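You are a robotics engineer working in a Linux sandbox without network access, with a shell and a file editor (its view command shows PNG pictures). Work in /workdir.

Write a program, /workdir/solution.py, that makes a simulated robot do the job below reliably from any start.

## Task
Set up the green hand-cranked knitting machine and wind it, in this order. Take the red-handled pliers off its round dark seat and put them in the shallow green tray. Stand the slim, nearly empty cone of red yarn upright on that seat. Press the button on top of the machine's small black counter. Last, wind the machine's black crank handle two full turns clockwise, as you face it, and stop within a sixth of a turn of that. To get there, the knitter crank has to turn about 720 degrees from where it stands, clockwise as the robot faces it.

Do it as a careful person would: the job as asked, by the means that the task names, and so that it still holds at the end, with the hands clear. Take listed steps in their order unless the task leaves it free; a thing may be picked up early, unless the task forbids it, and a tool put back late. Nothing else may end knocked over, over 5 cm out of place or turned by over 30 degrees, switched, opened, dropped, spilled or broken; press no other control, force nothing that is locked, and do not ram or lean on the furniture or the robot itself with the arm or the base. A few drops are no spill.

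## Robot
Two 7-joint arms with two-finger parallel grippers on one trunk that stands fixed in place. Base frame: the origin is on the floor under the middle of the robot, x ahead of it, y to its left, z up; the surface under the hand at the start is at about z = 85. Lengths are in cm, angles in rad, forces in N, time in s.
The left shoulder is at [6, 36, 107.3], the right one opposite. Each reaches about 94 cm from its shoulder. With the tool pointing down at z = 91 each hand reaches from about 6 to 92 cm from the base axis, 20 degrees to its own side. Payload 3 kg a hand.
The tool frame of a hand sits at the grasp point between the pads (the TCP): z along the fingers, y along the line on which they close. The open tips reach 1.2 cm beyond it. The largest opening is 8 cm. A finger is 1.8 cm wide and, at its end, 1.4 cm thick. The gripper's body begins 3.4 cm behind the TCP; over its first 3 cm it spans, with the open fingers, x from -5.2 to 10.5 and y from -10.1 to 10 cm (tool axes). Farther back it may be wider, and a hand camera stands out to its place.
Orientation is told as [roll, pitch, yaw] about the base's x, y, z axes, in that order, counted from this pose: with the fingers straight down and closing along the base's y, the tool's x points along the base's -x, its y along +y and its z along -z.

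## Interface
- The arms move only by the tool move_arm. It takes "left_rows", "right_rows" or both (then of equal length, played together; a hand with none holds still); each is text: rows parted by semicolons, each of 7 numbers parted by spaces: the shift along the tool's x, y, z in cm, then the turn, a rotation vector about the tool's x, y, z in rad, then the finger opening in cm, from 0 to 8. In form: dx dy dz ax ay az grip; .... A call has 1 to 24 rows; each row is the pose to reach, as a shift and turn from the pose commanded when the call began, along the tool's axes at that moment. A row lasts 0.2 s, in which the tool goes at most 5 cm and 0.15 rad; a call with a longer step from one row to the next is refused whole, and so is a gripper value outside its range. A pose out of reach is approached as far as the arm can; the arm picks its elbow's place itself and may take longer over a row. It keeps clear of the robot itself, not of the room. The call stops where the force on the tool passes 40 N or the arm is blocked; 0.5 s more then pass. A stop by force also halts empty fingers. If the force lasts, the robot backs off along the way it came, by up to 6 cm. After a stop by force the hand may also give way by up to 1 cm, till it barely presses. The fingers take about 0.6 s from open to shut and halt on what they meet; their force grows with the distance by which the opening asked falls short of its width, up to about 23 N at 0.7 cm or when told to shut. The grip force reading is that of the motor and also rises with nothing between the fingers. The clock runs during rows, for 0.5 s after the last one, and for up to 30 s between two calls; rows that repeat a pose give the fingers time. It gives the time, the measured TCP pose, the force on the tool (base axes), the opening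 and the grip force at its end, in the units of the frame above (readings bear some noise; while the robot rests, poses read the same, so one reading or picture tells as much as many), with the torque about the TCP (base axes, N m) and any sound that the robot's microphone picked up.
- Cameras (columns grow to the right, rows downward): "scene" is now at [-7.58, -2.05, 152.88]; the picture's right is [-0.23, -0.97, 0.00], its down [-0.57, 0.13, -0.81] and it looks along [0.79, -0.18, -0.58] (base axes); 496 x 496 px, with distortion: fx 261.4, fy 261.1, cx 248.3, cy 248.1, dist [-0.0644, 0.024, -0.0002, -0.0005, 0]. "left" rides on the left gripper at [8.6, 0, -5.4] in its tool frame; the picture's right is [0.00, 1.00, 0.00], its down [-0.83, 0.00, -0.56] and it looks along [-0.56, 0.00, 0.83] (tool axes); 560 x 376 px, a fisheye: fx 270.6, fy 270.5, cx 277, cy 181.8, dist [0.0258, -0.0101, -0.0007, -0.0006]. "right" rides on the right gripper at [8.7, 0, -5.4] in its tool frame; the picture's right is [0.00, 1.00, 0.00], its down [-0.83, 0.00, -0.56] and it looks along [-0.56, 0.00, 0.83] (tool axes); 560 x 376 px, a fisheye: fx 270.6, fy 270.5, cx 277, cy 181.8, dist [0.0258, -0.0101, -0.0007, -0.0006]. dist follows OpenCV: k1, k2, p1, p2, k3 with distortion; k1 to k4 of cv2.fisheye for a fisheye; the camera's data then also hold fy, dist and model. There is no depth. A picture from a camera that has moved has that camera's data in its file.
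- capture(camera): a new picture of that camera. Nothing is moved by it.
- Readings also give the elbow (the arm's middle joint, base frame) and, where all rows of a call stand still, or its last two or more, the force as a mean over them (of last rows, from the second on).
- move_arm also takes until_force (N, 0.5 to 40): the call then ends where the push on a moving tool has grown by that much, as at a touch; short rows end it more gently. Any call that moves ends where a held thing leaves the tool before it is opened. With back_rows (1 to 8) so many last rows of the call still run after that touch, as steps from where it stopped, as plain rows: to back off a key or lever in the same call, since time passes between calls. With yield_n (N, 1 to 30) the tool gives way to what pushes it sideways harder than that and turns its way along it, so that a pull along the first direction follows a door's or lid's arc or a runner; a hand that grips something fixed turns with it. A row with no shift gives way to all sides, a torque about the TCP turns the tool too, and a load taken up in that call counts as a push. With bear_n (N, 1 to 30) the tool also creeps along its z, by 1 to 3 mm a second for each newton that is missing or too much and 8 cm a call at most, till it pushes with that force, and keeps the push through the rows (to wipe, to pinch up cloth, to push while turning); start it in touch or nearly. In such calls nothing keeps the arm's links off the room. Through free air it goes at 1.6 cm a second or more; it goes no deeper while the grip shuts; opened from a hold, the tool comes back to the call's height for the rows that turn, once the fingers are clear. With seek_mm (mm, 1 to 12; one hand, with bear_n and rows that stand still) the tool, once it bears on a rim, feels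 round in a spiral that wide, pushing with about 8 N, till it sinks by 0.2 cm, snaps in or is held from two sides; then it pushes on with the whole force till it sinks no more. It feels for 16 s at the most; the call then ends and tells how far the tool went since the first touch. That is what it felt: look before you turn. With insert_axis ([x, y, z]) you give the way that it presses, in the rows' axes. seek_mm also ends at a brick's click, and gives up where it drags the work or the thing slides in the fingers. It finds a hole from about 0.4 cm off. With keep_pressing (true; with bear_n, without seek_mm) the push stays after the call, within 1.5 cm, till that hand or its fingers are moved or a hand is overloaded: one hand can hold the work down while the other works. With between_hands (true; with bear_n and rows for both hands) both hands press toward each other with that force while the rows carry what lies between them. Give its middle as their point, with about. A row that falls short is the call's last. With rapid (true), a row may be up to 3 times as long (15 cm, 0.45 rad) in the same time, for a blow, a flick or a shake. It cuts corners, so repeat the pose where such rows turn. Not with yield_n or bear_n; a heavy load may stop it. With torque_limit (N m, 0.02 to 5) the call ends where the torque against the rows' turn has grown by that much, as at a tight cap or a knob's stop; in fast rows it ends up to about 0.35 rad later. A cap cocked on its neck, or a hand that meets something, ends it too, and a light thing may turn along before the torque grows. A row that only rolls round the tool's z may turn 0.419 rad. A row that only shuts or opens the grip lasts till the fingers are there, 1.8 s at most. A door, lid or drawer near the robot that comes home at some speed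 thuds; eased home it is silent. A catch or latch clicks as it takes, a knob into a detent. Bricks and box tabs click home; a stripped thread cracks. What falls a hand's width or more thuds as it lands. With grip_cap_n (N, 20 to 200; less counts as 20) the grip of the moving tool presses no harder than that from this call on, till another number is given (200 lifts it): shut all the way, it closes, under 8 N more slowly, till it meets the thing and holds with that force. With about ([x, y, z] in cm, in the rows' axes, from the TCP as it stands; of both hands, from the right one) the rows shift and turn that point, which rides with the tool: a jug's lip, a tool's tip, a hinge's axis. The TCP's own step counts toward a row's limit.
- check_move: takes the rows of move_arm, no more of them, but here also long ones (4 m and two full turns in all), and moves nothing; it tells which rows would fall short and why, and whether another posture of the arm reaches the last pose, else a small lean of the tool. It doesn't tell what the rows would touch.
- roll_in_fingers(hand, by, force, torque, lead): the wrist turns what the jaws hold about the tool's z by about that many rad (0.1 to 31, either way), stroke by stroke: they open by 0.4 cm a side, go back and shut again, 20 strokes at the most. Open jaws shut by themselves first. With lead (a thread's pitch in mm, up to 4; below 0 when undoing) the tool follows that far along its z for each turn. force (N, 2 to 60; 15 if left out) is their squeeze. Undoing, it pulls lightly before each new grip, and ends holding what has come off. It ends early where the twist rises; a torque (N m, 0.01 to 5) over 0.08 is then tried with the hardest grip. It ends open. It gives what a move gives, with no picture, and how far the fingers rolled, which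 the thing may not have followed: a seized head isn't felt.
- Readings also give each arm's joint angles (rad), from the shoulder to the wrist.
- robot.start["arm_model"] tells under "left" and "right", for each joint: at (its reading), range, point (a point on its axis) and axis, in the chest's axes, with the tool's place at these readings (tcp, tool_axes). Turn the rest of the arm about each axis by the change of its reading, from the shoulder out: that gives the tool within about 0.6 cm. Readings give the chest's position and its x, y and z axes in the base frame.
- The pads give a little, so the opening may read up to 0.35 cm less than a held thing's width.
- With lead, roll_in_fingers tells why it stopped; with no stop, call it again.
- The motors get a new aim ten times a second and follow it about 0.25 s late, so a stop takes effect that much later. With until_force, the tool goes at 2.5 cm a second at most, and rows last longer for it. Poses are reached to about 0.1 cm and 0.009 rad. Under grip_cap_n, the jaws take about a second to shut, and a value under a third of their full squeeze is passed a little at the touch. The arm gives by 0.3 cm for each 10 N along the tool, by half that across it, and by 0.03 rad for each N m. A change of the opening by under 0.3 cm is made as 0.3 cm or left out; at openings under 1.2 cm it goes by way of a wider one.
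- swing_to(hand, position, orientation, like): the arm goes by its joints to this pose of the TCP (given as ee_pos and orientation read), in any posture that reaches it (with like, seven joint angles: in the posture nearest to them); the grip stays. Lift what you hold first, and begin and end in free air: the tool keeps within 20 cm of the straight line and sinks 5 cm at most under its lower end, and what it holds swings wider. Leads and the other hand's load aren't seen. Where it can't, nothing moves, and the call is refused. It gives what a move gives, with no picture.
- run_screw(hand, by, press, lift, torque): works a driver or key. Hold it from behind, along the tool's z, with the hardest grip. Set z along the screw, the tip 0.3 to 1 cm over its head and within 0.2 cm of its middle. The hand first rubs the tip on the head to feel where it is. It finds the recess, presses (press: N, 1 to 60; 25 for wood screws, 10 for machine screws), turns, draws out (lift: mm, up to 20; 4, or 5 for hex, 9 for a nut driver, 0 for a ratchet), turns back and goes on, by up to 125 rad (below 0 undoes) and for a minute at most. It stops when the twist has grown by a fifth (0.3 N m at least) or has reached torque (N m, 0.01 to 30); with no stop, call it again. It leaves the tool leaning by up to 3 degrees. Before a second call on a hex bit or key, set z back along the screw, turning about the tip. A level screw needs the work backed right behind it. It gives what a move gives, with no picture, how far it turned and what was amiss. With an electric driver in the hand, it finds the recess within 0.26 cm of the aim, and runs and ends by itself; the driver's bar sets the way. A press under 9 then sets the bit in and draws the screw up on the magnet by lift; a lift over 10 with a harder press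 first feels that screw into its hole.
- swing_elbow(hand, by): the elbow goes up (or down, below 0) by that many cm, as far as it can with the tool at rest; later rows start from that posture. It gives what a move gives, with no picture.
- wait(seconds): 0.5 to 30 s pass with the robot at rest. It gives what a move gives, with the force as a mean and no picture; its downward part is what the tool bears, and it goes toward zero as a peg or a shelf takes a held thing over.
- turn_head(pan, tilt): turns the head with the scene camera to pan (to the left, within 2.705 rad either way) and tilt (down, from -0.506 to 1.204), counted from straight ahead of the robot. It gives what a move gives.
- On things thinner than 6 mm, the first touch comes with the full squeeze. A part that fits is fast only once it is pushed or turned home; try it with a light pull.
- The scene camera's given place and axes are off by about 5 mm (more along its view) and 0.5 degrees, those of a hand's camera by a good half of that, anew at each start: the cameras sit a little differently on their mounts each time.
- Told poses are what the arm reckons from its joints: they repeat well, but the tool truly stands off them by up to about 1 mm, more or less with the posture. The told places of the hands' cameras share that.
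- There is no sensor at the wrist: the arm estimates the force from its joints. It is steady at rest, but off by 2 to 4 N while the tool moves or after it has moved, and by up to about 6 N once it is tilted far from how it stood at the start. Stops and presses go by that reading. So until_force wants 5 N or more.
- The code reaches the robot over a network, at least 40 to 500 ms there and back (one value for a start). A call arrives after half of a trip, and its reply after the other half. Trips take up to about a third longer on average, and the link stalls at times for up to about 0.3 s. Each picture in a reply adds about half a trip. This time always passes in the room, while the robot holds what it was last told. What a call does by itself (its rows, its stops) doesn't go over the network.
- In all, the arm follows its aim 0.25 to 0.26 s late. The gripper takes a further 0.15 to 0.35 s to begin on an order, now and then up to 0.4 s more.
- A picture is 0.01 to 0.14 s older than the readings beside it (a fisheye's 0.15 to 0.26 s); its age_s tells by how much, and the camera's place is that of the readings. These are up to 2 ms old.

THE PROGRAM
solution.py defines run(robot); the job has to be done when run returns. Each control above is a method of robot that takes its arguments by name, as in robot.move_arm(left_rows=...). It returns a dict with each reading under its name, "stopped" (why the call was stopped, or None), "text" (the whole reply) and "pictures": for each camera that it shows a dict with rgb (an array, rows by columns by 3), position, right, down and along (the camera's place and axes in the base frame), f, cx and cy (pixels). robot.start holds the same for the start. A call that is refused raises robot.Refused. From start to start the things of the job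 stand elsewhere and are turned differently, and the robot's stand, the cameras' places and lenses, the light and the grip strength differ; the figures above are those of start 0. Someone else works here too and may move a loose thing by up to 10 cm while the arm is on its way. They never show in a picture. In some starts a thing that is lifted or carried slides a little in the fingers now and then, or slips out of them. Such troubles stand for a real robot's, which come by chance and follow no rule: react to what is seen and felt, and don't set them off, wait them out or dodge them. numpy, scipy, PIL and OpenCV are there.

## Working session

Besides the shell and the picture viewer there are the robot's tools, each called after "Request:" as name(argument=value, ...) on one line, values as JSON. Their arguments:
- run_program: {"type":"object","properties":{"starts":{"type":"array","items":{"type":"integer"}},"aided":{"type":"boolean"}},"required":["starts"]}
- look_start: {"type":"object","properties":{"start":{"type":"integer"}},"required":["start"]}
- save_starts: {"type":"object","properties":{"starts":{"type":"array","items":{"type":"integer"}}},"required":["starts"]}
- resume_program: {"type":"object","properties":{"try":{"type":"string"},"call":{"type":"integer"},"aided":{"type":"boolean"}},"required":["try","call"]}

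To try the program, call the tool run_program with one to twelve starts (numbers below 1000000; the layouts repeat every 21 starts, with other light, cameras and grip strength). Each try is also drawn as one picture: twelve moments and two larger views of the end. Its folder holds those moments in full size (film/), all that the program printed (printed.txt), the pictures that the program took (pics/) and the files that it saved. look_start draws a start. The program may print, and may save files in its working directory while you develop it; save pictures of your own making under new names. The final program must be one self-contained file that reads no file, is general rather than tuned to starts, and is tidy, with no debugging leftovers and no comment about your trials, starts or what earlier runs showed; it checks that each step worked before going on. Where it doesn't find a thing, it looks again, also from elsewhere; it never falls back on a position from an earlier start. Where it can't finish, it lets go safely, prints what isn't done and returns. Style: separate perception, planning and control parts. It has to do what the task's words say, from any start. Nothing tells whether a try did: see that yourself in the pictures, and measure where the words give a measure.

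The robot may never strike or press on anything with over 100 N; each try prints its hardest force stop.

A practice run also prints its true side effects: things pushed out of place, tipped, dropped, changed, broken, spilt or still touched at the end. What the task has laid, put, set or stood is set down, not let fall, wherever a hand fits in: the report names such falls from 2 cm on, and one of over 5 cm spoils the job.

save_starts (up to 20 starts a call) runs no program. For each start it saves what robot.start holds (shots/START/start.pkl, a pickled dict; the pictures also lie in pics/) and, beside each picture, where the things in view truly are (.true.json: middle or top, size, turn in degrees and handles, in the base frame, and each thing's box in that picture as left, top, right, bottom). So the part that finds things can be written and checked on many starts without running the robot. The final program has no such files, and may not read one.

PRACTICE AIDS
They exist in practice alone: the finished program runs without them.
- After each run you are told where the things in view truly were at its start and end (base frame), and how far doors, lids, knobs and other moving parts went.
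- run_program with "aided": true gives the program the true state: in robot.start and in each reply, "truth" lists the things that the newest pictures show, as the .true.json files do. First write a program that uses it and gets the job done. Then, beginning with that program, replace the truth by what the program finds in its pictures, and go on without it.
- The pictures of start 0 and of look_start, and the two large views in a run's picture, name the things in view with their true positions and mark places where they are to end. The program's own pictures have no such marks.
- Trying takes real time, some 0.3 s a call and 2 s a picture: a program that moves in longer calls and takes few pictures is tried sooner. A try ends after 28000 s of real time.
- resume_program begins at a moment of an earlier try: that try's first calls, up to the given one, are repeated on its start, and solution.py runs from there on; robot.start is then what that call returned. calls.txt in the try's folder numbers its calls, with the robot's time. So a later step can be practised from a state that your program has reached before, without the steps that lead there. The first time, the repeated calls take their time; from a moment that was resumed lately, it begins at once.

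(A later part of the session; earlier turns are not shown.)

```bash
cd /workdir && cat src/b_percept.py
```

```text
# =============================================================================
# Perception: colour classes, and shape models fitted to their silhouettes
# =============================================================================

def ramp(value, no, yes):
    return np.clip((value - no) / (yes - no), 0, 1)


def likeness(rgb, colour):
    """How much each pixel looks like a colour class, from 0 to 1."""
    r, g, b = np.moveaxis(rgb.astype(np.float32) + 4, -1, 0)
    high, low = np.maximum(np.maximum(r, g), b), np.minimum(np.minimum(r, g), b)
    if colour == "enamel":
        terms = ramp(r / g, 0.92, 0.76), ramp(b / g, 1.02, 0.92), ramp(b / g, 0.45, 0.58), ramp(g, 35, 60)
    elif colour == "tray":
        terms = ramp(r / g, 0.75, 0.5), ramp(b / g, 0.72, 0.6), ramp(g, 25, 45)
    elif colour == "yarn":
        terms = ramp(g / r, 0.5, 0.2), ramp(b / r, 0.5, 0.3), ramp(r, 35, 60)
    elif colour == "red":
        terms = ramp(g / r, 0.72, 0.48), ramp((g - b) / r, 0.22, 0.13), ramp(r, 35, 60)
    elif colour == "grip":
        terms = likeness(rgb, "red"), ramp(g / r, 0.1, 0.17)
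    elif colour == "steel":
        terms = ramp(low / high, 0.74, 0.86), 0.45 + 0.55 * ramp(high, 85, 135)
    elif colour == "seat":
        terms = (ramp(low / high, 0.72, 0.86),)
    elif colour == "grey":
        terms = (ramp(low / high - high / 770, 0.56, 0.66),)
    elif colour == "black":
        terms = ramp(high, 105, 65), ramp(high - low, 36, 20)
    elif colour == "orange":
        terms = ramp(g / r, 0.7, 0.62), ramp(g / r, 0.3, 0.4), ramp(b / r, 0.38, 0.28), ramp(r, 90, 130)
    else:
        raise ValueError(colour)
    return np.minimum.reduce(terms)


class View:
    """A picture with its camera; for a hand's camera also the tool's pose and opening."""

    def __init__(self, picture, tool=None, gap=8.0):
        self.rgb, self.tool, self.gap = np.ascontiguousarray(picture["rgb"]), tool, gap
        self.camera = Pose(picture["position"],
                           axes_from(np.array(picture["along"]), np.array(picture["right"])))
        self.focal = np.array([picture["f"], picture.get("fy", picture["f"])])
        self.centre = np.array([picture["cx"], picture["cy"]])
        self.dist = np.array(picture["dist"], float)
        self.fisheye = picture["model"] == "fisheye"

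    def pixels(self, points):
        """Where points show in the picture, and whether they can be seen there."""
        x, y, z = np.moveaxis(self.camera.local(points), -1, 0)
        off_axis = np.arctan2(np.hypot(x, y), z)
        if self.fisheye:
            scale = np.polyval([*self.dist[3::-1], 1], off_axis ** 2) * off_axis / (np.hypot(x, y) + 1e-9)
            u, v = x * scale, y * scale
        else:
            k1, k2, p1, p2, k3 = self.dist
            x, y = x / np.maximum(z, 1e-3), y / np.maximum(z, 1e-3)
            r2 = np.minimum(x * x + y * y, 9)
            scale = 1 + r2 * (k1 + r2 * (k2 + r2 * k3))
            u = x * scale + 2 * p1 * x * y + p2 * (r2 + 2 * x * x)
            v = y * scale + 2 * p2 * x * y + p1 * (r2 + 2 * y * y)
        uv = np.stack([u, v], -1) * self.focal + self.centre
        seen = (off_axis < 1.0) & (uv > 1).all(-1) & (uv < np.array(self.rgb.shape[1::-1]) - 2).all(-1)
        if self.tool is not None:
            seen &= ~self._behind_hand(points)
        return uv, seen

    def _behind_hand(self, points):
        """Whether the own fingers or gripper body cover the way to these points."""
        eye = self.tool.local(self.camera.p)
        ray = self.tool.local(points) - eye
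        covered = np.zeros(ray.shape[:-1], bool)
        for face in (2.3, 1.1, 0.0, -1.1):
            reach = (face - eye[0]) / np.minimum(ray[..., 0], -1e-6)
            y, z = np.abs(eye[1] + reach * ray[..., 1]), eye[2] + reach * ray[..., 2]
            covered |= (z < -3.1) & (y < 11)
            if face < 2:
                out = y - self.gap / 2
                covered |= (z < 1.5) & (out > -0.3) & (out < 1.5 + 0.5 * np.maximum(-z, 0))
        return covered

    def sample(self, points):
        """The picture's colours at a grid of points, and which of them are seen."""
        uv, seen = self.pixels(points)
        uv = np.clip(uv, -10, 5000).astype(np.float32)
        return cv2.remap(self.rgb, uv[..., 0], uv[..., 1], cv2.INTER_LINEAR), seen

    def blobs(self, colour, height, least, join=0.0, hidden=()):
        """Patches of a colour as they would lie at a height, largest first, each as its points."""
        cell = 0.5
        xs, ys = np.meshgrid(np.arange(15, 125, cell), np.arange(-95, 105, cell), indexing="ij")
        grid = np.stack([xs, ys, np.full_like(xs, height)], -1)
        rgb, seen = self.sample(grid)
        mask = ((likeness(rgb, colour) > 0.5) & seen).astype(np.uint8)
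        for solid in hidden:
            rays = solid - self.camera.p
            shade = self.camera.p + rays * (height - self.camera.p[2]) / np.minimum(rays[:, 2:], -0.5)
            corners = ((shade[:, 1::-1] - grid[0, 0, 1::-1]) / cell).astype(np.int32)
            cv2.fillConvexPoly(mask, cv2.convexHull(corners), 0)
        if join:
            lumps = cv2.dilate(mask, np.ones((int(join / cell),) * 2, np.uint8))
        else:
            lumps = mask = cv2.morphologyEx(mask, cv2.MORPH_OPEN, np.ones((5, 5), np.uint8))
        count, labels = cv2.connectedComponents(lumps)
        patches = [grid[(labels == i) & (mask > 0)] for i in range(1, count)]
        return sorted((p for p in patches if len(p) * cell ** 2 >= least), key=len, reverse=True)


class Window:
    """The surroundings of a point, redrawn as a distortion-free picture to paint models into.

    Nothing is known of what lies behind the hidden solids, or behind pixels of the covering colours.
    """

    def __init__(self, view, middle, radius, size=220, hidden=(), covering=()):
        way = middle - view.camera.p
        self.camera = Pose(view.camera.p, axes_from(way, view.camera.R[:, 0]))
        half_angle = np.arcsin(min(radius / np.linalg.norm(way), 0.85))
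        self.size, self.focal = size, size / 2 / np.tan(half_angle)
        u, v = (np.indices((size, size))[::-1] - size / 2) / self.focal
        self.rgb, self.seen = view.sample(self.camera(np.stack([u, v, np.ones_like(u)], -1)))
        self.seen &= self.paint([(solid, "hidden") for solid in hidden]) == 0
        for colour in covering:
            cover = cv2.morphologyEx((likeness(self.rgb, colour) > 0.5).astype(np.uint8), cv2.MORPH_OPEN, np.ones((3, 3)))
            self.seen &= cv2.dilate(cover, np.ones((3, 3))) == 0
        self._votes = {}

    def paint(self, parts):
        """An image of part numbers, from 1; later parts cover earlier ones."""
        image = np.zeros((self.size, self.size), np.uint8)
        for number, (points, _) in enumerate(parts, 1):
            local = self.camera.local(points)
            uv = local[:, :2] / np.maximum(local[:, 2:], 1.0) * self.focal + self.size / 2
            hull = cv2.convexHull(np.round(uv * 16).astype(np.int32))
            cv2.fillConvexPoly(image, hull, number, shift=4)
        return image

    def votes(self, colour):
        """Per pixel: 1 for this colour, -1 against it, 0 where nothing is known."""
        if colour not in self._votes:
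            votes = np.zeros(self.seen.shape) if colour is None else 2 * likeness(self.rgb, colour) - 1
            self._votes[colour] = (votes * self.seen).astype(np.float32)
        return self._votes[colour]

    def score(self, parts):
        image = self.paint(parts)
        total = 0.0
        for number, (_, colour) in enumerate(parts, 1):
            if colour is not None:
                total += self.votes(colour)[image == number].sum()
        return total

    def agreement(self, parts, colour):
        """Overlap over union of model and picture for one colour, and the share of the model seen."""
        numbers = [i for i, (_, c) in enumerate(parts, 1) if c == colour]
        model, shown = np.isin(self.paint(parts), numbers), self.votes(colour) > 0
        near = cv2.dilate(model.astype(np.uint8), np.ones((self.size // 8,) * 2, np.uint8)) > 0
        union = ((model & self.seen) | (shown & near)).sum()
        return (model & shown).sum() / max(union, 1), (model & self.seen).sum() / max(model.sum(), 1)


def climb(score, start, steps, halvings=5):
    """Pattern search for the values that maximise a score."""
    best, steps = np.array(start, float), np.array(steps, float)
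    top = score(best)
    for _ in range(halvings):
        for _ in range(12):
            before = best
            for move in np.vstack([np.diag(steps), -np.diag(steps)]):
                if move.any() and (value := score(best + move)) > top:
                    best, top = best + move, value
            if best is before:
                break
            if (value := score(2 * best - before)) > top:
                best, top = 2 * best - before, value
        steps = steps / 2
    return best, top


def placed(pose, parts):
    return [(pose(points), colour) for points, colour in parts]


def fit(window, parts, pose_of, guesses, steps, tries=4):
    """The pose at which a model best matches a window, searched from the best of some guesses."""
    def score(values):
        return window.score(placed(pose_of(*values), parts))

    guesses = sorted(guesses, key=score, reverse=True)[:tries]
    rough = max((climb(score, guess, steps, 2) for guess in guesses), key=lambda found: found[1])
    return pose_of(*climb(score, rough[0], np.array(steps) / 2)[0])


def convincing(window, pose, parts, colour, overlap, share=0.35):
    found, seen = window.agreement(placed(pose, parts), colour)
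    return found > overlap and seen > share


def pliers_parts():
    ball = rings([(-0.9, 0.45), (-0.5, 0.87), (0, 1), (0.5, 0.87), (0.9, 0.45)], count=8)
    parts = [(np.array([(x, s * w, z) for x, w in PLIERS_HEAD for s in (-1, 1) for z in (-0.4, 0.4)]), "steel")]
    for side in (-1, 1):
        knots = [ball * r + (x, side * y, 0) for x, y, r in PLIERS_HANDLE]
        parts += [(np.vstack(pair), "red") for pair in zip(knots, knots[1:])]
    return parts


COUNTER_PARTS = [(box(*COUNTER), "black")]
MACHINE_PARTS = [(box(*PLATE), "enamel"),
                 (rings([(PLATE[1][2], SEAT_RADIUS), (SEAT_TOP, SEAT_RADIUS)]), "seat"), *COUNTER_PARTS]
TRAY_PARTS = [(np.vstack([box((*-np.array(TRAY_OUTER), TRAY_RIM - 0.6), (*TRAY_OUTER, TRAY_RIM)),
                          box((*(-0.5 - np.array(TRAY_INNER)), 0), (*(0.5 + np.array(TRAY_INNER)), 0))]), "tray")]
CONE_PARTS = [(rings(CONE_YARN), "yarn"), (rings(CONE_TUBE), None)]
PLIERS_PARTS = pliers_parts()


def cone_cover(cone):
    """What the cone hides, with a margin; nothing if its place is unknown."""
    return [] if cone is None else [cone(rings([(-0.5, 4.8), (CONE_HEIGHT + 0.7, 3.2)]))]


def pliers_cover(pliers):
    if pliers is None:
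        return []
    return [pliers(box((2.5, -1.7, -0.7), (9.2, 1.7, 0.7))), pliers(box((-9.4, -3.2, -1.0), (2.5, 3.2, 1.0)))]


def head_cover(machine):
    """What the machine's head, legs and crank hide."""
    sweep = [handle_point(a, x) for a in np.arange(0, 6.3, 0.5) for x in (HANDLE_END - 1, HANDLE_ROOT)]
    return [machine(rings([(1.6, 11.5), (24, 13), (36, 9)], HEAD_AXIS)), machine(np.array(sweep))]


def find_machine(view):
    """The machine's pose from a picture that shows most of its base plate, or None."""
    for patch in view.blobs("enamel", BENCH_Z + PLATE[1][2], 300, join=3)[:2]:
        middle = np.median(patch, axis=0)
        window = Window(view, middle, 55, size=130)
        guesses = [(middle[0] + dx, middle[1] + dy, yaw)
                   for dx in range(-24, 9, 4) for dy in range(4, 33, 4) for yaw in (-0.4, -0.2, 0, 0.2, 0.4)]
        rough = fit(window, MACHINE_PARTS, lambda x, y, yaw: Pose.flat(x, y, BENCH_Z, yaw), guesses, (2, 2, 0.06))
        if machine := refine_machine(view, rough):
            return machine
    return None


def refine_machine(view, guess, hidden=()):
    """The machine's pose near a guess, from its plate, seat and counter, or None."""
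    window = Window(view, guess((0, -14, 2)), 34, size=340, hidden=[*head_cover(guess), *hidden])
    machine = fit(window, MACHINE_PARTS, lambda x, y, yaw: Pose.flat(x, y, guess.p[2], yaw),
                  [(*guess.p[:2], guess.yaw)], (0.8, 0.8, 0.02))
    return machine if convincing(window, machine, MACHINE_PARTS, "enamel", 0.65, 0.15) else None


def find_button(view, machine):
    """The top of the button, from the counter's outline, or None."""
    window = Window(view, machine(BUTTON - 2 * Z), 8)
    pose = fit(window, COUNTER_PARTS, lambda x, y: machine.moved((x, y, 0)), [(0, 0)], (0.4, 0.4))
    good = convincing(window, pose, COUNTER_PARTS, "black", 0.6, 0.7) and pose.distance(machine) < 1.5
    return pose(BUTTON) if good else None


def find_crank(view, machine):
    """The crank's angle, clockwise from the bottom, or None."""
    rod = rings([(HANDLE_END, HANDLE_RADIUS), (HANDLE_ROOT, 0.9 * HANDLE_RADIUS)])[:, ::-1]
    window = Window(view, machine(((HANDLE_END + HANDLE_ROOT) / 2, *CRANK_AXIS)), 11,
                    hidden=[machine(box(np.array(COUNTER[0]) - 0.5, np.array(COUNTER[1]) + (0.5, 0.5, 1.3)))])

    def pose_of(angle):
        return machine * Pose(handle_point(angle, 0))

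    handle = fit(window, [(rod, "black")], pose_of, np.arange(0, 6.28, 0.07)[:, None], (0.04,))
    return crank_angle(machine.local(handle.p)) if convincing(window, handle, [(rod, "black")], "black", 0.45) else None


def find_tray(view, guess=None):
    """The tray's pose, or None; with a guess, only near that. Things may cover much of it."""
    if guess is not None:
        searches = [(guess.p + TRAY_RIM * Z, [(*guess.p[:2], guess.yaw)])]
    else:
        middles = [np.median(patch, axis=0) for patch in view.blobs("tray", BENCH_Z + TRAY_RIM, 40, join=6)[:3]]
        searches = [(m, list(itertools.product(m[0] + np.arange(-6, 7, 3), m[1] + np.arange(-6, 7, 3),
                                               np.arange(0, 3.1, 0.26)))) for m in middles]
    for middle, guesses in searches:
        window = Window(view, middle, 19, size=300, covering=("red", "grey", "black"))
        tray = fit(window, TRAY_PARTS, lambda x, y, yaw: Pose.flat(x, y, BENCH_Z, yaw), guesses, (1.5, 1.5, 0.1), 16)
        if convincing(window, tray, TRAY_PARTS, "tray", 0.86, 0.25):
            return tray
    return None


def find_pliers(view, machine, tray=None, cone=None, guess=None):
    """The pose of the pliers where they lie, or None. They are looked for near a guess first."""
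    hidden = cone_cover(cone)
    if guess is not None:
        window = Window(view, guess(-X), 11, size=320, hidden=hidden)
        pliers = fit_pliers(window, machine, tray, [(*guess(-3.5 * X)[:2], guess.yaw)])
        if pliers.distance(guess) < 1.5 and convincing(window, pliers, PLIERS_PARTS, "red", 0.66, 0.5):
            return pliers
    for patch in view.blobs("grip", machine.p[2] + 2, 4, join=4, hidden=hidden)[:6]:
        if np.ptp(patch, axis=0).max() > 22:
            continue
        level = surface_under(patch.mean(0), machine, tray) + PLIERS_RISE
        ray = patch.mean(0) - view.camera.p
        middle = view.camera.p + ray * (level - view.camera.p[2]) / ray[2]
        window = Window(view, middle, 15, size=320, hidden=hidden)
        pliers = fit_pliers(window, machine, tray, [(*middle[:2], yaw) for yaw in np.arange(0, 6.28, 0.2)])
        if convincing(window, pliers, PLIERS_PARTS, "red", 0.5, 0.6):
            return pliers
    return None


def fit_pliers(window, machine, tray, guesses):
    """Pliers that lie flat, or with one end propped up. A guess is the handles' middle and the yaw."""
    level = surface_under((*guesses[0][:2], 0), machine, tray) + PLIERS_RISE

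    def pose_of(x, y, yaw, pitch=0.0):
        handles = Pose.flat(x, y, level + 7.4 * abs(pitch), yaw)
        return handles * Pose(3.5 * X, turn(1, pitch))

    rough = fit(window, PLIERS_PARTS, pose_of, guesses, (0.8, 0.8, 0.1))
    level, start = surface_under(rough(X), machine, tray) + PLIERS_RISE, (*rough(-3.5 * X)[:2], rough.yaw)
    flat = fit(window, PLIERS_PARTS, pose_of, [start], (0.3, 0.3, 0.03))
    step = np.ptp([surface_under(flat(end * X), machine) for end in (-9.5, 9.5)])
    if flat.distance(window.camera) > 34 or (step < 1 and (tray is None or flat.distance(tray) > 19)):
        return flat
    propped = fit(window, PLIERS_PARTS, pose_of, [(*start, pitch) for pitch in (-0.25, -0.15, 0.15, 0.25)],
                  (0.6, 0.6, 0.04, 0.05))
    scores = [window.score(placed(pose, PLIERS_PARTS)) for pose in (flat, propped)]
    return propped if abs(propped.R[2, 0]) > 0.09 and scores[1] > scores[0] + 0.035 * abs(scores[0]) else flat


def tilted_cone(x, y, z, yaw, tilt):
    """The cone with its middle at a place and its axis tilted from upright toward a bearing."""
    return Pose((x, y, z), turn(2, yaw) @ turn(1, tilt)) * Pose(-CONE_HEIGHT / 2 * Z)


def find_cone(view, machine):
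    """The pose of the cone, standing or lying, or None."""
    bench, lean = machine.p[2], np.pi / 2 + 0.09
    for patch in view.blobs("yarn", bench + 5, 30)[:3]:
        middle = np.median(patch, axis=0)
        ray = middle - view.camera.p
        spots = [view.camera.p + ray * (z - view.camera.p[2]) / ray[2] for z in bench + np.array([3, 6, 9, 12])]
        window = Window(view, spots[2], 17)

        def standing(x, y):
            return Pose((x, y, surface_under((x, y, 0), machine)))

        def lying(x, y, yaw):
            return tilted_cone(x, y, surface_under((x, y, 0), machine) + cone_radius(CONE_HEIGHT / 2), yaw, lean)

        cone = fit(window, CONE_PARTS, standing, [spot[:2] for spot in spots], (1.5, 1.5))
        if not convincing(window, cone, CONE_PARTS, "yarn", 0.88):
            fallen = fit(window, CONE_PARTS, lying,
                         [(*spots[0][:2], yaw) for yaw in np.arange(0, 6.28, 0.3)], (1.5, 1.5, 0.15))
            cone = max(cone, fallen, key=lambda pose: window.score(placed(pose, CONE_PARTS)))
        if convincing(window, cone, CONE_PARTS, "yarn", 0.7, 0.5):
            return cone
    return None


def find_winder(view):
    """The point of the bench under the orange winder that stands beside the machine, or None."""
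    patches = view.blobs("orange", BENCH_Z + 9, 60, join=3)
    return np.array([*patches[0].mean(0)[:2], BENCH_Z]) if patches else None
```

```bash
cd /workdir && cat src/c_plan.py
```

```text
# =============================================================================
# Planning: arm kinematics, clearances, and the moves of each step
# =============================================================================

@dataclass
class Scene:
    """What is known of the bench."""
    machine: Pose = None
    tray: Pose = None
    cone: Pose = None
    pliers: Pose = None
    winder: np.ndarray = None
    crank: float = 0.0


UPPER_ARM, FOREARM, WRIST = np.array([(8.25, 0, 31.6), (-8.25, 0, 38.4), (-8.8, 0, 20.7)])
PARKED = np.array([-0.55, -0.7, 0.0, 2.2, 0.0, 1.64, 0.0])
JOINT_COST = np.array([1.0, 1.0, 0.8, 0.7, 0.6, 0.5, 0.25])
CAMERA_PLACE = np.array([8.6, 0.0, -5.4])
FINGER_REACH, OPEN = 1.2, 8.0

# Spheres that cover the arm, by link and in its axes, and the gripper, in the tool's axes.
LINK_SPHERES = {
    2: np.vstack([beads((0, 0, 10), (0, 0, 22), 2, 7.0), beads((8.25, -5, 31.6), (8.25, 5, 31.6), 2, 7.0)]),
    3: beads((-8.25, 0, 9), (-8.25, 0, 21), 3, 6.8),
    4: np.vstack([beads((0, y, -11), (0, y, 0), 3, 5.0) for y in (-7.5, 7.5)] + [(0, 0, 0, 6.0)]),
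}
HAND_SPHERES = np.vstack(
    [beads((x, -9.2, -4.3), (x, 9.2, -4.3), 9, 0.9) for x in (-1.2, 1.2)]
    + [beads((0, -8, z), (0, 8, z), 6, 2.4) for z in (-6.0, -9.5)]
    + [beads((0, -6.5, -12.3), (0, 6.5, -12.3), 2, 2.6), beads((0, 0, -13), (0, 0, -25), 4, 5.0),
       beads((-4.8, -1.1, -4.9), (-4.8, 1.1, -4.9), 3, 0.6), (-4.0, 0, -6.8, 1.8),
       (9.0, 0, -6.4, 2.1), (5.5, 0, -8.0, 1.6)])


def finger_spheres(gap):
    shape = [(x, y, 0.85, 0.35) for x in (-0.55, 0.55) for y in (0.35, 1.05)]
    shape += [(0, 0.9, -0.6, 0.9), (0, 1.5, -2.4, 1.1)]
    return np.array([(x, side * (gap / 2 + y), z, r) for x, y, z, r in shape for side in (-1, 1)])


def carried(spheres, places, axes):
    """Spheres given in a moving frame, at each of its places and axes."""
    centres = places[..., None, :] + spheres[:, :3] @ np.swapaxes(axes, -1, -2)
    return np.concatenate([centres, np.broadcast_to(spheres[:, 3:], centres.shape[:-1] + (1,))], -1)


def along(path, spheres):
    return carried(spheres, np.array([pose.p for pose in path]), np.array([pose.R for pose in path]))


def gap_between(these, those):
    return (cdist(these[:, :3], those[:, :3]) - these[:, 3:] - those[:, 3]).min()


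def line(start, end, step=2.5, turn_step=0.11):
    """Evenly spaced poses after start, up to end."""
    twist = rotvec(start.R.T @ end.R)
    count = int(max(1, np.ceil(start.distance(end) / step), np.ceil(np.linalg.norm(twist) / turn_step)))
    return [Pose(start.p + t * (end.p - start.p), start.R @ rotation(t * twist))
            for t in np.arange(1, count + 1) / count]


class Arm:
    """Kinematics of one arm; joint angles may come as arrays of postures."""

    def __init__(self, hand, model, chest):
        self.hand, self.sign = hand, np.sign(model["axis"][0][2])
        self.shoulder = np.array(chest) + model["point"][0]
        self.low, self.high = np.array(model["range"]).T

    def links(self, q):
        """Place and axes of each link; the last is the tool."""
        place, axes, links = np.broadcast_to(self.shoulder, q.shape[:-1] + (3,)), np.eye(3), []
        for joint, offset in enumerate((None, None, None, UPPER_ARM, FOREARM, None, WRIST)):
            if offset is not None:
                place = place + axes @ offset
            axes = axes @ (turn(1, q[..., joint]) if joint % 2 else turn(2, self.sign * q[..., joint]))
            links.append((place, axes))
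        return links

    def tool(self, q):
        return Pose(*self.links(q)[-1])

    def spheres(self, q, extra=None):
        """Spheres that cover the arm, and those given in the tool's axes."""
        links = self.links(q)
        parts = [carried(spheres, *links[i]) for i, spheres in LINK_SPHERES.items()]
        return np.concatenate(parts + ([] if extra is None else [carried(extra, *links[-1])]), -2)

    def slack(self, q):
        """How far the nearest joint is from its limit, or the elbow from being stretched."""
        return np.minimum(np.minimum(q - self.low, self.high - q).min(-1), q[..., 3] - 0.5)

    def postures(self, pose, spacing=0.06):
        """All postures that reach a pose, one set for each of a row of angles of the last joint."""
        q7 = np.arange(self.low[6], self.high[6], spacing)
        hand = pose.R @ turn(2, -self.sign * q7)
        reach = pose.p - hand @ WRIST - self.shoulder
        upper, fore = np.linalg.norm(UPPER_ARM), np.linalg.norm(FOREARM)
        bend = ((reach ** 2).sum(1) - upper ** 2 - fore ** 2) / (2 * upper * fore)
        q4 = np.arccos(UPPER_ARM @ FOREARM / upper / fore) + np.arccos(np.clip(bend, -1, 1))
        in_fore, in_hand = turn(1, -q4) @ UPPER_ARM + FOREARM, np.einsum("nji,nj->ni", hand, reach)
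        pitch = in_fore[:, 2] / np.hypot(in_hand[:, 0], in_hand[:, 2])
        found = []
        for wrist, flip in itertools.product((1, -1), repeat=2):
            q6 = wrist * np.arccos(np.clip(pitch, -1, 1)) - np.arctan2(in_hand[:, 0], in_hand[:, 2])
            roll = bearing(in_fore.T) - bearing(np.einsum("nij,nj->in", turn(1, q6), in_hand))
            m = hand @ turn(1, -q6) @ turn(2, -roll) @ turn(1, -q4)
            q = np.column_stack([self.sign * np.arctan2(flip * m[:, 1, 2], flip * m[:, 0, 2]),
                                 flip * np.arccos(np.clip(m[:, 2, 2], -1, 1)),
                                 self.sign * np.arctan2(flip * m[:, 2, 1], -flip * m[:, 2, 0]),
                                 q4, self.sign * roll, q6, q7])
            middle = (self.low + self.high) / 2
            q = wrap(q - middle) + middle
            found.append(q[(np.abs(bend) < 1) & (np.abs(pitch) < 1) & (self.slack(q) > 0.1)])
        return np.vstack(found)

    def follow(self, q, path):
        """The postures through which the arm goes along a path, and for which starts it keeps up."""
        trail, good = [q], np.ones(len(q), bool)
        for pose in path:
            for _ in range(3):
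                links = self.links(q)
                place, axes = links[-1]
                hinges = [m[..., 1] if i % 2 else self.sign * m[..., 2] for i, (_, m) in enumerate(links)]
                hinges, levers = np.stack(hinges, -1), np.stack([place - p for p, _ in links], -1)
                jacobian = np.concatenate([np.cross(hinges, levers, axis=1) / 100, hinges], 1)
                error = np.hstack([(pose.p - place) / 100, np.cross(axes, pose.R[None], axis=1).sum(-1) / 2])
                square = jacobian @ np.swapaxes(jacobian, 1, 2) + 1e-5 * np.eye(6)
                q = q + (np.swapaxes(jacobian, 1, 2) @ np.linalg.solve(square, error[..., None]))[..., 0]
            good &= (np.abs(error).max(1) < 0.003) & (self.slack(q) > 0.08) & (np.abs(q - trail[-1]).max(1) < 0.4)
            trail.append(q)
            if not good.any():
                break
        return np.array(trail), good


def aimed(heading, tilt, camera_over):
    """Tool axes tilted from straight down toward a heading, the fingers closing level."""
    return turn(2, heading) @ turn(1, -tilt) @ FINGERS_DOWN @ turn(2, np.pi * camera_over)


def resting(axes, point, level):
    """The tool pose whose open fingertips stand about a point, just above a surface."""
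    tips = carried(finger_spheres(OPEN), np.zeros(3), axes)
    x, y, _ = point - 0.7 * axes[:, 2]
    return Pose((x, y, level + 0.2 - (tips[:, 2] - tips[:, 3]).min()), axes)


class Cargo:
    """A thing to be carried. A grip is the tool's pose in the thing's own axes."""
    name: str
    spheres: np.ndarray
    halts: tuple    # (back, up) from a grip to the places where the hand stops to look, far ones first
    heights: tuple  # over the seat, at which it may be carried
    widths: tuple   # least and greatest opening that tells of a proper hold
    release: float  # opening that lets it go

    def stations(self, tool):
        return [tool.backed(back).moved(up * Z) for back, up in self.halts]

    def approach(self, tool, step=2.0):
        stops = [*self.stations(tool), tool]
        return stops[:1] + [pose for a, b in zip(stops, stops[1:]) for pose in line(a, b, step)]

    def held(self, grip):
        """Its spheres in the tool's axes."""
        return np.column_stack([grip.local(self.spheres[:, :3]), self.spheres[:, 3]])


class Pliers(Cargo):
    name, halts, heights, widths, release = "pliers", ((6.0, 6.0), (2.0, 2.0)), (5.0, 9.0, 20.0), (4.0, 5.9), 6.2
    spheres = np.vstack([beads((0.9, 1.5 * s, 0), (-4, 2.05 * s, 0), 6, 0.78) for s in (-1, 1)]
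                        + [beads((-5, 2.05 * s, 0), (-8, 2.05 * s, 0), 4, 0.72) for s in (-1, 1)]
                        + [beads((2.2, 0.7 * s, 0), (7, 0.65 * s, 0), 7, 0.6) for s in (-1, 1)] + [(8, 0, 0, 0.65)])

    def grips(self):
        """(cost, grip) across both handles, near the balance point."""
        for pitch, roll, over in itertools.product(np.radians(np.arange(-36, 37, 6)),
                                                   np.radians([0, -4, 4, -8, 8]), (True, False)):
            axes = turn(0, roll) @ aimed(0, pitch, over)
            yield 2.5 * abs(pitch) + 8 * abs(roll), resting(axes, 0.2 * X, -PLIERS_RISE)

    def goals(self, scene):
        """(cost, pose) on the tray's floor; the more room round them, the cheaper."""
        for yaw, half_turn in itertools.product(np.radians([0, -18, 18, -27, 27]), (0, np.pi)):
            spheres = carried(self.spheres, np.zeros(3), turn(2, yaw + half_turn))
            low, high = (spheres[:, :2] - spheres[:, 3:]).min(0), (spheres[:, :2] + spheres[:, 3:]).max(0)
            spare = (TRAY_INNER - (high - low) / 2).min()
            yield 4 * (1.3 - spare), scene.tray * Pose.flat(*(-(low + high) / 2), TRAY_FLOOR + PLIERS_RISE,
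                                                           yaw + half_turn)

    def arrived(self, scene):
        in_tray = scene.tray.local(scene.pliers(self.spheres[:, :3]))
        return (np.abs(in_tray[:, :2]) < np.array(TRAY_INNER) + 0.1).all() and abs(scene.pliers.R[2, 0]) < 0.05


class Cone(Cargo):
    name, halts, heights, widths, release = "cone", ((10.0, 10.0), (6.5, 1.5)), (2.0, 4.0, 8.0, 14.0), (4.6, 7.2), OPEN
    spheres = np.vstack([(0, 0, z, cone_radius(z)) for z in (4, 6.5, 9, 11.5, 13.5)]
                        + [np.column_stack([rings([(z, r)], count=10), np.full(10, s)])
                           for z, r, s in ((0.8, 2.9, 0.8), (14.8, 1.8, 0.8), (16.9, 1.35, 0.5))])

    def grips(self):
        """(cost, grip) on the upper yarn, as deep as the hand allows."""
        for (tilt, depth), heading in itertools.product(
                ((1.45, 5.0), (1.3, 4.0), (1.1, 2.9), (0.85, 2.1), (1.66, 5.0)), np.arange(0, 6.2, np.pi / 8)):
            cost = 0.6 * (5 - depth) + 2 * max(tilt - 1.5, 0)
            yield cost, Pose((CONE_HEIGHT - depth) * Z, aimed(heading, tilt, True))

    def goals(self, scene):
        for yaw in np.arange(0, 6.2, np.pi / 12):
            yield 0.0, scene.machine * Pose.flat(0, 0, SEAT_TOP, yaw)

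    def arrived(self, scene):
        return upright(scene.cone) and np.hypot(*scene.machine.local(scene.cone.p)[:2]) < 2.5


PLIERS, CONE = Pliers(), Cone()


class Room:
    """Everything that one arm has to keep clear of, as boxes, upright drums, rods and spheres."""

    def __init__(self, scene, other_arm, without=()):
        m = scene.machine
        self.floor = m.p[2]
        self.boxes = [(m, *PLATE), (m, *GEARBOX),
                      (m, np.array(COUNTER[0]) - 0.2, np.array(COUNTER[1]) + 0.2),
                      (m, (22, -80, 0), (60, 200, 10)),       # the bench's back rail
                      (m, (-45, 64, 0), (60, 200, 26)),       # the neighbouring workplace
                      (m, (-18, 60, 0), (60, 200, 60))]
        self.drums = [(m((*HEAD_AXIS, 0)), *drum) for drum in HEAD_DRUMS] + [(m.p, 0, SEAT_TOP, SEAT_RADIUS)]
        self.rods = [(m(a), m(b), 1.5) for a, b in zip(MAST, MAST[1:])]
        self.bodies = [other_arm]
        if "button" not in without:
            self.drums.append((m(BUTTON * (1, 1, 0)), 0, BUTTON[2], 1.3))
        if "crank" not in without:
            root = m(handle_point(scene.crank, HANDLE_ROOT))
            self.rods += [(m(handle_point(scene.crank, HANDLE_END + 1)), root, 2.0),
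                          (root, m((HANDLE_ROOT, *CRANK_AXIS)), 2.0)]
        if scene.winder is not None:
            self.drums.append((scene.winder, 0, 15, 10.5))
            self.rods.append((scene.winder + 7 * Z, scene.winder + m.R @ (-17, 0, 4), 3.0))
        if scene.tray is not None:
            (a, b), (c, d) = np.array(TRAY_INNER) - 0.1, np.array(TRAY_OUTER) + 0.2
            self.boxes += [(scene.tray, (*low, 0), (*high, TRAY_RIM)) for low, high in
                           (((a, -d), (c, d)), ((-c, -d), (-a, d)), ((-c, b), (c, d)), ((-c, -d), (c, -b)))]
        for cargo in (PLIERS, CONE):
            pose = getattr(scene, cargo.name)
            if pose is not None and cargo.name not in without:
                self.bodies.append(carried(cargo.spheres, pose.p, pose.R))

    def clearance(self, spheres):
        """The smallest gap between each set of spheres and the room."""
        shape, points = spheres.shape[:-1], spheres[..., :3].reshape(-1, 3)
        gap = points[:, 2] - self.floor

        def outside(*excess):
            return np.sqrt(sum(np.maximum(e, 0) ** 2 for e in excess)) + np.minimum(np.maximum.reduce(excess), 0)

        for pose, low, high in self.boxes:
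            local = pose.local(points)
            gap = np.minimum(gap, outside(*np.maximum(low - local, local - high).T))
        for foot, low, high, radius in self.drums:
            x, y, z = (points - foot).T
            gap = np.minimum(gap, outside(np.hypot(x, y) - radius, np.maximum(low - z, z - high)))
        for a, b, radius in self.rods:
            t = np.clip((points - a) @ (b - a) / ((b - a) @ (b - a)), 0, 1)
            gap = np.minimum(gap, np.linalg.norm(points - a - t[:, None] * (b - a), axis=1) - radius)
        for body in self.bodies:
            near = (np.abs(points - body[:, :3].mean(0)) < np.ptp(body[:, :3], axis=0) + 16).all(1)
            if near.any():
                gap[near] = np.minimum(gap[near], (cdist(points[near], body[:, :3]) - body[:, 3]).min(1))
        return (gap.reshape(shape) - spheres[..., 3]).min(-1)


class Planner:
    """Plans for one arm, from the posture it is in. Later attempts at a step vary their choices."""

    def __init__(self, arm, posture, scene, other_arm, attempt=0):
        self.arm, self.posture, self.scene, self.other_arm = arm, posture, scene, other_arm
        self.random, self.variety = np.random.default_rng(attempt), 0.3 * attempt

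    def room(self, *without):
        return Room(self.scene, self.other_arm, without)

    def outward(self, point):
        return bearing(point - self.arm.shoulder)

    def self_clearance(self, q):
        """Gap between the wrist or hand and the robot's own arm base, upper arm and head post."""
        links = self.arm.links(q)
< truncated lines 295-332 >
...2, 4]]) - 1.3, 0).sum(-1))

    def hand_fits(self, room, path, gap, body=0.3, fingers=0.05):
        return (room.clearance(along(path, HAND_SPHERES)).min() > body
                and room.clearance(along(path, finger_spheres(gap))).min() > fingers)

    def swing(self, goal, gap, load=None, without=()):
        """Postures that lead to a goal by straight joint moves through free air, or None."""
        room, start = self.room(*without), self.posture
        extra = np.vstack([HAND_SPHERES, finger_spheres(gap)] + ([] if load is None else [load]))

        def margin(q):
            return np.minimum(room.clearance(self.arm.spheres(q, extra)), self.self_clearance(q) + 4)

        ends = np.array([start, goal])
        at_ends = np.minimum(margin(ends), 4) - 0.5

        def free(a, b):
            q = np.linspace(a, b, int(np.abs(b - a).max() / 0.04) + 2)
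            away = np.abs(q[:, None] - ends).max(-1)
            return (margin(q) > np.minimum((at_ends + 6 * away).min(1), 3.5)).all()

        options = [[]]
        for count, spread in ((1, 0.2), (1, 0.5), (2, 0.3), (2, 0.8)):
            batch = []
            for _ in range(60):
                shares = np.sort(self.random.random(count))[:, None]
                vias = start + shares * (goal - start) + self.random.normal(0, spread, (count, 7))
                vias[:, 1] -= self.random.random(count) * 0.9 * np.sign(vias[:, 1] + 0.8)
                batch.append(list(np.clip(vias, self.arm.low + 0.15, self.arm.high - 0.15)))
            options += sorted(batch, key=lambda v: (np.abs(np.diff([start, *v, goal], axis=0)) @ JOINT_COST).sum())
        for vias in options:
            stops = [start, *vias, goal]
            if (margin(np.array(stops))[1:-1] > 4).all() and all(free(a, b) for a, b in zip(stops, stops[1:])):
                return stops[1:]
        return None

    def viewpoints(self, target, distance):
        """(cost, posture) pairs from which the hand's camera has a free view of a point, best first."""
        room, found = self.room(), []
        for side, slant, over in itertools.product((0, -0.6, 0.6, -1.3, 1.3), (0.2, 0.45, 0.7, 0.95), (True, False)):
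            sight = turn(2, self.outward(target) + side) @ turn(1, -slant) @ -Z
            axes = aimed(self.outward(target) + side, slant + (0.72 if over else -0.72), over)
            eye = target - distance * sight
            pose = Pose(eye - axes @ CAMERA_PLACE, axes)
            if (self.hand_fits(room, [pose], OPEN, 5, 5)
                    and room.clearance(beads(eye, target - 11 * sight, 8, 3.5)) > 0
                    and (start := self.best_start(room, [pose]))):
                found.append((start[0] + 1.5 * slant + 0.4 * abs(side), start[1]))
        return sorted(found, key=lambda option: option[0])

    def visit(self, cargo, tool, gap, room):
        """Cost and posture for coming at a tool pose from its standoff, or None."""
        path = cargo.approach(tool)
        if not len(self.arm.postures(tool)) or not self.hand_fits(room, path, gap):
            return None
        return self.best_start(room, path)

    def carries(self, cargo, grip, start, end):
        """Ways to carry a thing from one tool pose to another, low and short ones first.

        Each is three legs: up, across, down.
        """
        room = self.room(cargo.name)
        load = np.vstack([cargo.held(grip), finger_spheres(cargo.release)])
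        up_from, up_to = (pose.R @ grip.R.T @ Z for pose in (start, end))
        righting = unit(np.cross(up_from, up_to)) * np.arccos(np.clip(up_from @ up_to, -1, 1))
        spin = rotvec(end.R @ (rotation(righting) @ start.R).T)[2]
        middle = (start.p + end.p) / 2
        inward = unit((self.arm.shoulder - middle) * (1, 1, 0))
        vias = [middle] + [middle + reach * turn(2, angle) @ inward
                           for reach in (8, 16, 26) for angle in np.arange(0, 6.2, np.pi / 4)]
        options = []
        for height, via, angle in itertools.product(cargo.heights, vias, (spin, spin - np.copysign(2 * np.pi, spin))):
            length = np.linalg.norm(via - start.p) + np.linalg.norm(end.p - via)
            options.append((length + 2 * height + 10 * abs(angle), height, via, angle, length))
        for _, height, via, angle, length in sorted(options, key=lambda option: option[0]):
            if abs(angle) > 4.4:
                continue
            count = int(max(length / 2.0, (abs(angle) + np.linalg.norm(righting)) / 0.09)) + 2
            shares = np.linspace(0, 1, count)
            axes = turn(2, shares * angle) @ rotation(shares[:, None] * righting) @ start.R
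            bend = (0, np.clip(np.linalg.norm(via - start.p) / max(length, 1e-3), 0.01, 0.99), 1)
            places = np.column_stack([np.interp(shares, bend, c) for c in zip(start.p, via, end.p)])
            hanging = carried(load, np.zeros((count, 3)), axes)
            places[:, 2] = room.floor + SEAT_TOP + height - (hanging[..., 2] - hanging[..., 3]).min(1)
            if (room.clearance(carried(load, places, axes)).min() < 1.0
                    or room.clearance(carried(HAND_SPHERES, places, axes)).min() < 1.5):
                continue
            across = [Pose(p, R) for p, R in zip(places, axes)]
            up, down = line(start, across[0], 1.5), line(across[-1], end, 1.5)
            if room.clearance(along(up + down, HAND_SPHERES)).min() > 0.2:
                yield up, across[1:], down

    def landings(self, cargo, grip, start):
        """(cost, tool pose, posture) in which a grip can set a thing down at one of its goals, best first."""
        room, found = self.room(cargo.name), []
        for cost, goal in cargo.goals(self.scene):
            if visit := self.visit(cargo, goal * grip, cargo.release, room):
                found.append((cost + visit[0] + 0.3 * start.angle(goal * grip), goal * grip, visit[1]))
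        return sorted(found, key=lambda landing: landing[0])

    def transfer(self, cargo):
        """The best pick from which a thing can be brought to a goal: (cost, posture, grip), or None."""
        pose, room, free_room = getattr(self.scene, cargo.name), self.room(), self.room(cargo.name)
        picks = [(cost + visit[0], visit[1], grip) for cost, grip in cargo.grips()
                 if (visit := self.visit(cargo, pose * grip, OPEN, room))]
        by_swing, tries = None, 0
        for cost, posture, grip in sorted(picks, key=lambda pick: pick[0])[:25]:
            tool = pose * grip
            for end_cost, end, _ in self.landings(cargo, grip, tool)[:4]:
                by_swing = by_swing or (cost + end_cost + 5, posture, grip)
                for up, across, down in itertools.islice(self.carries(cargo, grip, tool, end), 0, 12, 4):
                    if start := self.best_start(free_room, cargo.approach(tool) + up + across + down):
                        return cost + end_cost, start[1], grip
                    tries += 1
            if tries > 40:
                break
        return by_swing

    def delivery(self, cargo, grip, start):
        """The way from the present pose to a goal with the thing in hand, as its three legs, or None."""
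        for _, end, _ in self.landings(cargo, grip, start)[:8]:
            for up, across, down in itertools.islice(self.carries(cargo, grip, start, end), 16):
                if self.can_follow(up + across + down, cargo.name):
                    return up, across, down
        return None

    def pinches(self):
        """(cost, tool pose, pose that the pliers take as it shuts), also askew and far from their middle."""
        pliers = self.scene.pliers
        for (site, most_skew), share, half_turn, pitch, roll, over in itertools.product(
                ((5.9, 0.95), (4.6, 0.7), (-0.3, 0.4), (-4.5, 0.35), (-6.5, 0.38)), (0, -0.5, 0.5, -0.8, 0.8, -1, 1), (0, np.pi),
                np.radians([15, 25, 35, 42, 47, 51]), np.radians([0, -3, 3, -6, 6]), (True, False)):
            point, yaw = pliers(site * X), pliers.yaw + share * most_skew
            if abs(wrap(yaw + half_turn - self.outward(point))) < 1.3:
                axes = turn(2, yaw + half_turn) @ turn(0, roll) @ aimed(0, pitch, over)
                yield (1.5 * share ** 2 + pitch + 4 * abs(roll), resting(axes, point, pliers.p[2] - PLIERS_RISE),
                       Pose.flat(*point, yaw) * Pose(-site * X))

    def drag(self):
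        """Slide pliers that cannot be picked nearer: (cost, posture, grip, path in the tool's axes), or None."""
        room, free_room = self.room(), self.room("pliers")
        for cost, pinch, pinched in sorted(self.pinches(), key=lambda option: option[0]):
            grip, load = self.scene.pliers.inverse() * pinch, PLIERS.held(pinched.inverse() * pinch)
            if (not len(self.arm.postures(pinch)) or gap_between(load, HAND_SPHERES) < 0.15
                    or gap_between(PLIERS.held(grip), finger_spheres(OPEN)) < 0.35):
                continue
            approach = PLIERS.approach(pinch, 1.0)
            if not self.hand_fits(room, approach, OPEN) or not self.best_start(free_room, approach):
                continue
            for end in self.drag_ends(pinch, pinched):
                slide = line(pinch, end, 1.0, 0.06)
                if (self.hand_fits(free_room, slide, OPEN)
                        and free_room.clearance(along(slide, load) + (0, 0, 1.5, 0.5)).min() > 0.3
                        and (start := self.best_start(free_room, approach + slide))):
                    return cost + start[0], start[1], grip, [pinch.inverse() * pose for pose in slide]
        return None

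    def drag_ends(self, pinch, pinched):
        """Tool poses that bring pinched pliers nearer and more in line with the arm, best first."""
        out, ends = self.outward(pinch.p), []
        squaring = np.clip(wrap(2 * (out - pinched.yaw)) / 2, -0.7, 0.7)
        for pull, swerve, share in itertools.product((7, 4), (0, 0.5, -0.5), (1, 0.5, 0)):
            end = Pose(pinch.p - pull * turn(2, out + swerve) @ X, turn(2, share * squaring) @ pinch.R)
            off_seat = np.hypot(*self.scene.machine.local((end * pinch.inverse() * pinched)(X))[:2]) - SEAT_RADIUS
            astride_its_edge = max(2.5 - abs(off_seat), 0)
            ends.append((abs(swerve) - 0.3 * pull - 3 * share * abs(squaring) + astride_its_edge, end))
        return [end for _, end in sorted(ends, key=lambda option: option[0])]

    def press(self, button):
        """The shut fingers over the button: (cost, posture, pose with their tip on it), or None."""
        room, options = self.room("button"), []
        for heading, pitch, over in itertools.product(np.arange(-3, 3.2, 0.5), (0, 0.15, 0.3, 0.45), (True, False)):
            axes = aimed(self.outward(button) + heading, pitch, over)
            low_edge = -np.sign(axes[2, 0]) * min(4 * pitch, 0.7)
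            tool = Pose(button - axes @ (low_edge, 0, FINGER_REACH), axes)
            path = [tool.moved(9 * Z), *line(tool.moved(9 * Z), tool)]
            spare = room.clearance(along(path, HAND_SPHERES)).min()
            if spare > 1.5 and (start := self.best_start(room, path)):
                options.append((start[0] + 4 * pitch + 0.5 * max(3.5 - spare, 0), start[1], tool))
        return min(options, key=lambda option: option[0], default=None)

    def winding(self, angle, span):
        """How to hold the hand for winding on from an angle: (cost, posture, fork), or None."""
        room, options = self.room("crank"), []
        holds = [(3 * abs(droop - 0.3) + 3 * abs(swivel), droop, swivel)
                 for droop in (0.2, 0.35, 0.5, 0.62) for swivel in (0, -0.2, 0.2, -0.4, 0.4)]
        for cost, droop, swivel in sorted(holds):
            if options and min(option[0] for option in options) < cost + 1.5:
                break
            fork = Fork(self.scene.machine, droop, swivel)
            path = [fork.waiting(angle), *fork.entry(angle)]
            for start, end in fork.strokes(angle, angle + span):
                path += fork.reset(path[-1], start, end) + fork.stroke(start, end)
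            path += fork.exit(path[-1])
            if self.hand_fits(room, path, Fork.GAP, 1.3, 1.3) and (start := self.best_start(room, path)):
                options.append((cost + start[0], start[1], fork))
        return min(options, key=lambda option: option[0], default=None)


@dataclass(frozen=True)
class Fork:
    """The open fingers round the crank's handle.

    The handle does not spin on its pin, so it is held loosely and the hand rolls with it, one pad
    always pushing square on. Twice a turn, with the handle at one side, the hand rolls back.
    """
    machine: Pose
    droop: float
    swivel: float
    GAP, DEPTH = 6.0, 1.7

    def at(self, angle, roll=0.0):
        """The tool centred on the handle."""
        axes = aimed(self.swivel, np.pi / 2 - self.droop, True) @ turn(2, roll)
        return self.machine * Pose(handle_point(angle, HANDLE_END + self.DEPTH), axes)

    def pushing(self, angle, roll):
        """The tool with its trailing pad against the handle."""
        tool = self.at(angle, roll)
        ahead = tool.R[:, 1] * np.sign(tool.R[:, 1] @ self.machine.R @ (0, np.cos(angle), np.sin(angle)))
        slope = ahead @ self.machine.R[:, 0]
        upright_share = np.sqrt(1 - slope ** 2)
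        bulk = max(self.DEPTH * slope + HANDLE_RADIUS * upright_share,
                   (HANDLE_RADIUS - FINGER_REACH * slope) / upright_share)
        return tool.moved((self.GAP / 2 - bulk) * ahead)

    def waiting(self, angle):
        return self.at(angle).moved(self.machine.R @ (-5.5, 0, 3))

    def entry(self, angle):
        return line(self.waiting(angle), self.at(angle), 1.0)

    def exit(self, tool):
        angle = crank_angle(self.machine.local(tool.p))
        return line(tool, self.at(angle)) + line(self.at(angle), self.waiting(angle))

    @staticmethod
    def strokes(angle, goal):
        sides = np.pi * (np.arange(np.floor(angle / np.pi), goal / np.pi + 1) + 0.5)
        stops = [angle, *sides[(sides > angle + 0.4) & (sides < goal - 0.4)], goal]
        return list(zip(stops, stops[1:]))

    @staticmethod
    def level_angle(start, end):
        """The angle of a stroke at which the camera is on top."""
        return np.pi * np.round((start + end) / 2 / np.pi)

    def reset(self, tool, start, end):
        """Roll back round the resting handle, to where a stroke begins."""
        level, ready = self.at(start), self.at(start, start - self.level_angle(start, end))
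        return line(tool, level, turn_step=0.13) + line(level, ready, turn_step=0.13)

    def stroke(self, start, end):
        """Push the handle from one angle to another, then centre the fingers on it again."""
        level = self.level_angle(start, end)
        angles = np.linspace(start, end, int((end - start) / 0.11) + 2)
        path = [self.pushing(angle, angle - level) for angle in (start, *angles, end)]
        return path + line(path[-1], self.at(end, end - level), 1.0)
```

```bash
cd /workdir && cat src/d_control.py
```

```text
# =============================================================================
# Control: readings, pictures and elementary moves
# =============================================================================

class Unfinished(Exception):
    """A step that cannot be done."""


class Body:
    """The robot, with its latest readings."""
    MOST_ROWS = 24

    def __init__(self, robot):
        self.robot, self.state = robot, robot.start
        self.arms = {hand: Arm(hand, robot.start["arm_model"][hand], robot.start["chest position"])
                     for hand in HANDS}
        self.opening = {hand: float(np.clip(round(self.gap(hand), 1), 0, OPEN)) for hand in HANDS}

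    def tool(self, hand):
        axes = Rotation.from_euler("xyz", self.state[hand + "_orientation"]).as_matrix()
        return Pose(self.state[hand + "_ee_pos"], axes @ FINGERS_DOWN)

    def posture(self, hand):
        return np.array(self.state[hand + "_joint angles"])

    def gap(self, hand):
        return self.state[hand + "_finger_gap"]

    def force(self, hand):
        return np.array(self.state[hand + "_wrist_force"])

    def look(self, hand):
        return View(self.robot.capture(camera=hand)["pictures"][hand], self.tool(hand), self.gap(hand))

    def look_round(self, pan, tilt):
        self.state = self.robot.turn_head(pan=float(pan), tilt=float(tilt))
        return View(self.robot.capture(camera="scene")["pictures"]["scene"])

    def follow(self, hand, path, **options):
        """Move the tool through poses, one a row; tells whether nothing stopped it."""
        path = list(path)
        while path:
            origin = self.tool(hand)
            path = line(origin, path[0], 4.5, 0.14) + path[1:]
            poses, path = path[:self.MOST_ROWS], path[self.MOST_ROWS:]
            rows = [(*origin.local(pose.p), *rotvec(origin.R.T @ pose.R), self.opening[hand]) for pose in poses]
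            if not self._play(hand, rows, **options):
                return False
        return True

    def reach(self, hand, pose, step=2.0, **options):
        return self.follow(hand, line(self.tool(hand), pose, step), **options)

    def set_fingers(self, hand, opening):
        if opening != self.opening[hand]:
            self.opening[hand] = opening
            self._play(hand, [(0, 0, 0, 0, 0, 0, opening)] * 2)

    def lower(self, hand, pose):
        """Bring what the hand holds down to a pose or a little beyond, till it rests on something."""
        self.reach(hand, pose.moved(0.8 * Z), 1.0, until_force=7)
        lowest, height = pose.moved(-1.5 * Z), np.inf
        while lowest.p[2] + 0.2 < self.tool(hand).p[2] < height - 0.15:
            height = self.tool(hand).p[2]
            self.reach(hand, lowest, 0.2, until_force=5)

    def push_down(self, hand, depth, most_force):
        """Press down in small steps, to the stop after a click; tells whether there was a click."""
        rest, clicked = self.force(hand), False
        step = (*self.tool(hand).R.T @ (-0.2 * Z), 0, 0, 0, self.opening[hand])
        for _ in range(round(depth / 0.2)):
            self._play(hand, [step])
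            clicked |= "click" in str(self.state.get("heard"))
            if self.force(hand)[2] - rest[2] > (10 if clicked else most_force):
                break
        return clicked

    def _play(self, hand, rows, **options):
        text = "; ".join(" ".join(f"{value:.4f}" for value in row) for row in rows)
        self.state = self.robot.move_arm(**{hand + "_rows": text}, **options)
        return not self.state["stopped"]

    def swing(self, hand, postures):
        """Go by the joints through postures, in short hops; tells whether the arm got there."""
        for goal in postures:
            start = self.posture(hand)
            hops = int(np.abs(goal - start)[:6].max() / 0.9) + 1
            for share in np.arange(1, hops + 1) / hops:
                posture = start + share * (goal - start)
                tool = self.arms[hand].tool(posture)
                try:
                    self.state = self.robot.swing_to(
                        hand=hand, position=tool.p.tolist(), like=posture.tolist(),
                        orientation=Rotation.from_matrix(tool.R @ FINGERS_DOWN).as_euler("xyz").tolist())
                except self.robot.Refused:
                    continue
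                if self.state["stopped"]:
                    return False
            if self.tool(hand).distance(self.arms[hand].tool(goal)) > 3:
                return False
        return True


class Mover:
    """Takes the arms from place to place; while one works, the other is parked."""

    def __init__(self, body, scene):
        self.body, self.scene = body, scene

    def planner(self, hand, attempt=0):
        other_arm = self.body.arms[OTHER[hand]].spheres(PARKED, HAND_SPHERES)
        return Planner(self.body.arms[hand], self.body.posture(hand), self.scene, other_arm, attempt)

    def best_plan(self, plan_with, attempt):
        """The cheaper of the two arms' plans as (hand, *plan), without its cost; or None."""
        plans = [(plan[0], hand, *plan[1:]) for hand in HANDS if (plan := plan_with(self.planner(hand, attempt)))]
        return min(plans, key=lambda plan: plan[0])[1:] if plans else None

    def fold_arms(self):
        """Park both arms before anything is known of the bench: first inward, then aside."""
        for hand in HANDS:
            folded = self.body.posture(hand)
            folded[1::2] = PARKED[1::2]
            self.body.swing(hand, [folded, PARKED])

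    def park(self, hand):
        return np.abs(self.body.posture(hand) - PARKED).max() < 0.35 or self.travel(hand, PARKED)

    def go(self, hand, posture):
        return self.park(OTHER[hand]) and self.travel(hand, posture)

    def travel(self, hand, posture, load=None, without=()):
        for attempt in range(3):
            stops = self.planner(hand, attempt).swing(posture, self.body.opening[hand], load, without)
            if stops and self.body.swing(hand, stops):
                return True
            self.rise(hand, 6)
        return False

    def rise(self, hand, height):
        """Lift the hand, straight up or up and back, whichever is freer."""
        tool, room = self.body.tool(hand), self.planner(hand).room()
        ways = [line(tool, tool.backed(back).moved(height * Z)) for back in (0, height / 2)]
        self.body.follow(hand, max(ways, key=lambda way: min(room.clearance(along(way, HAND_SPHERES)).min(), 1.0)))
```

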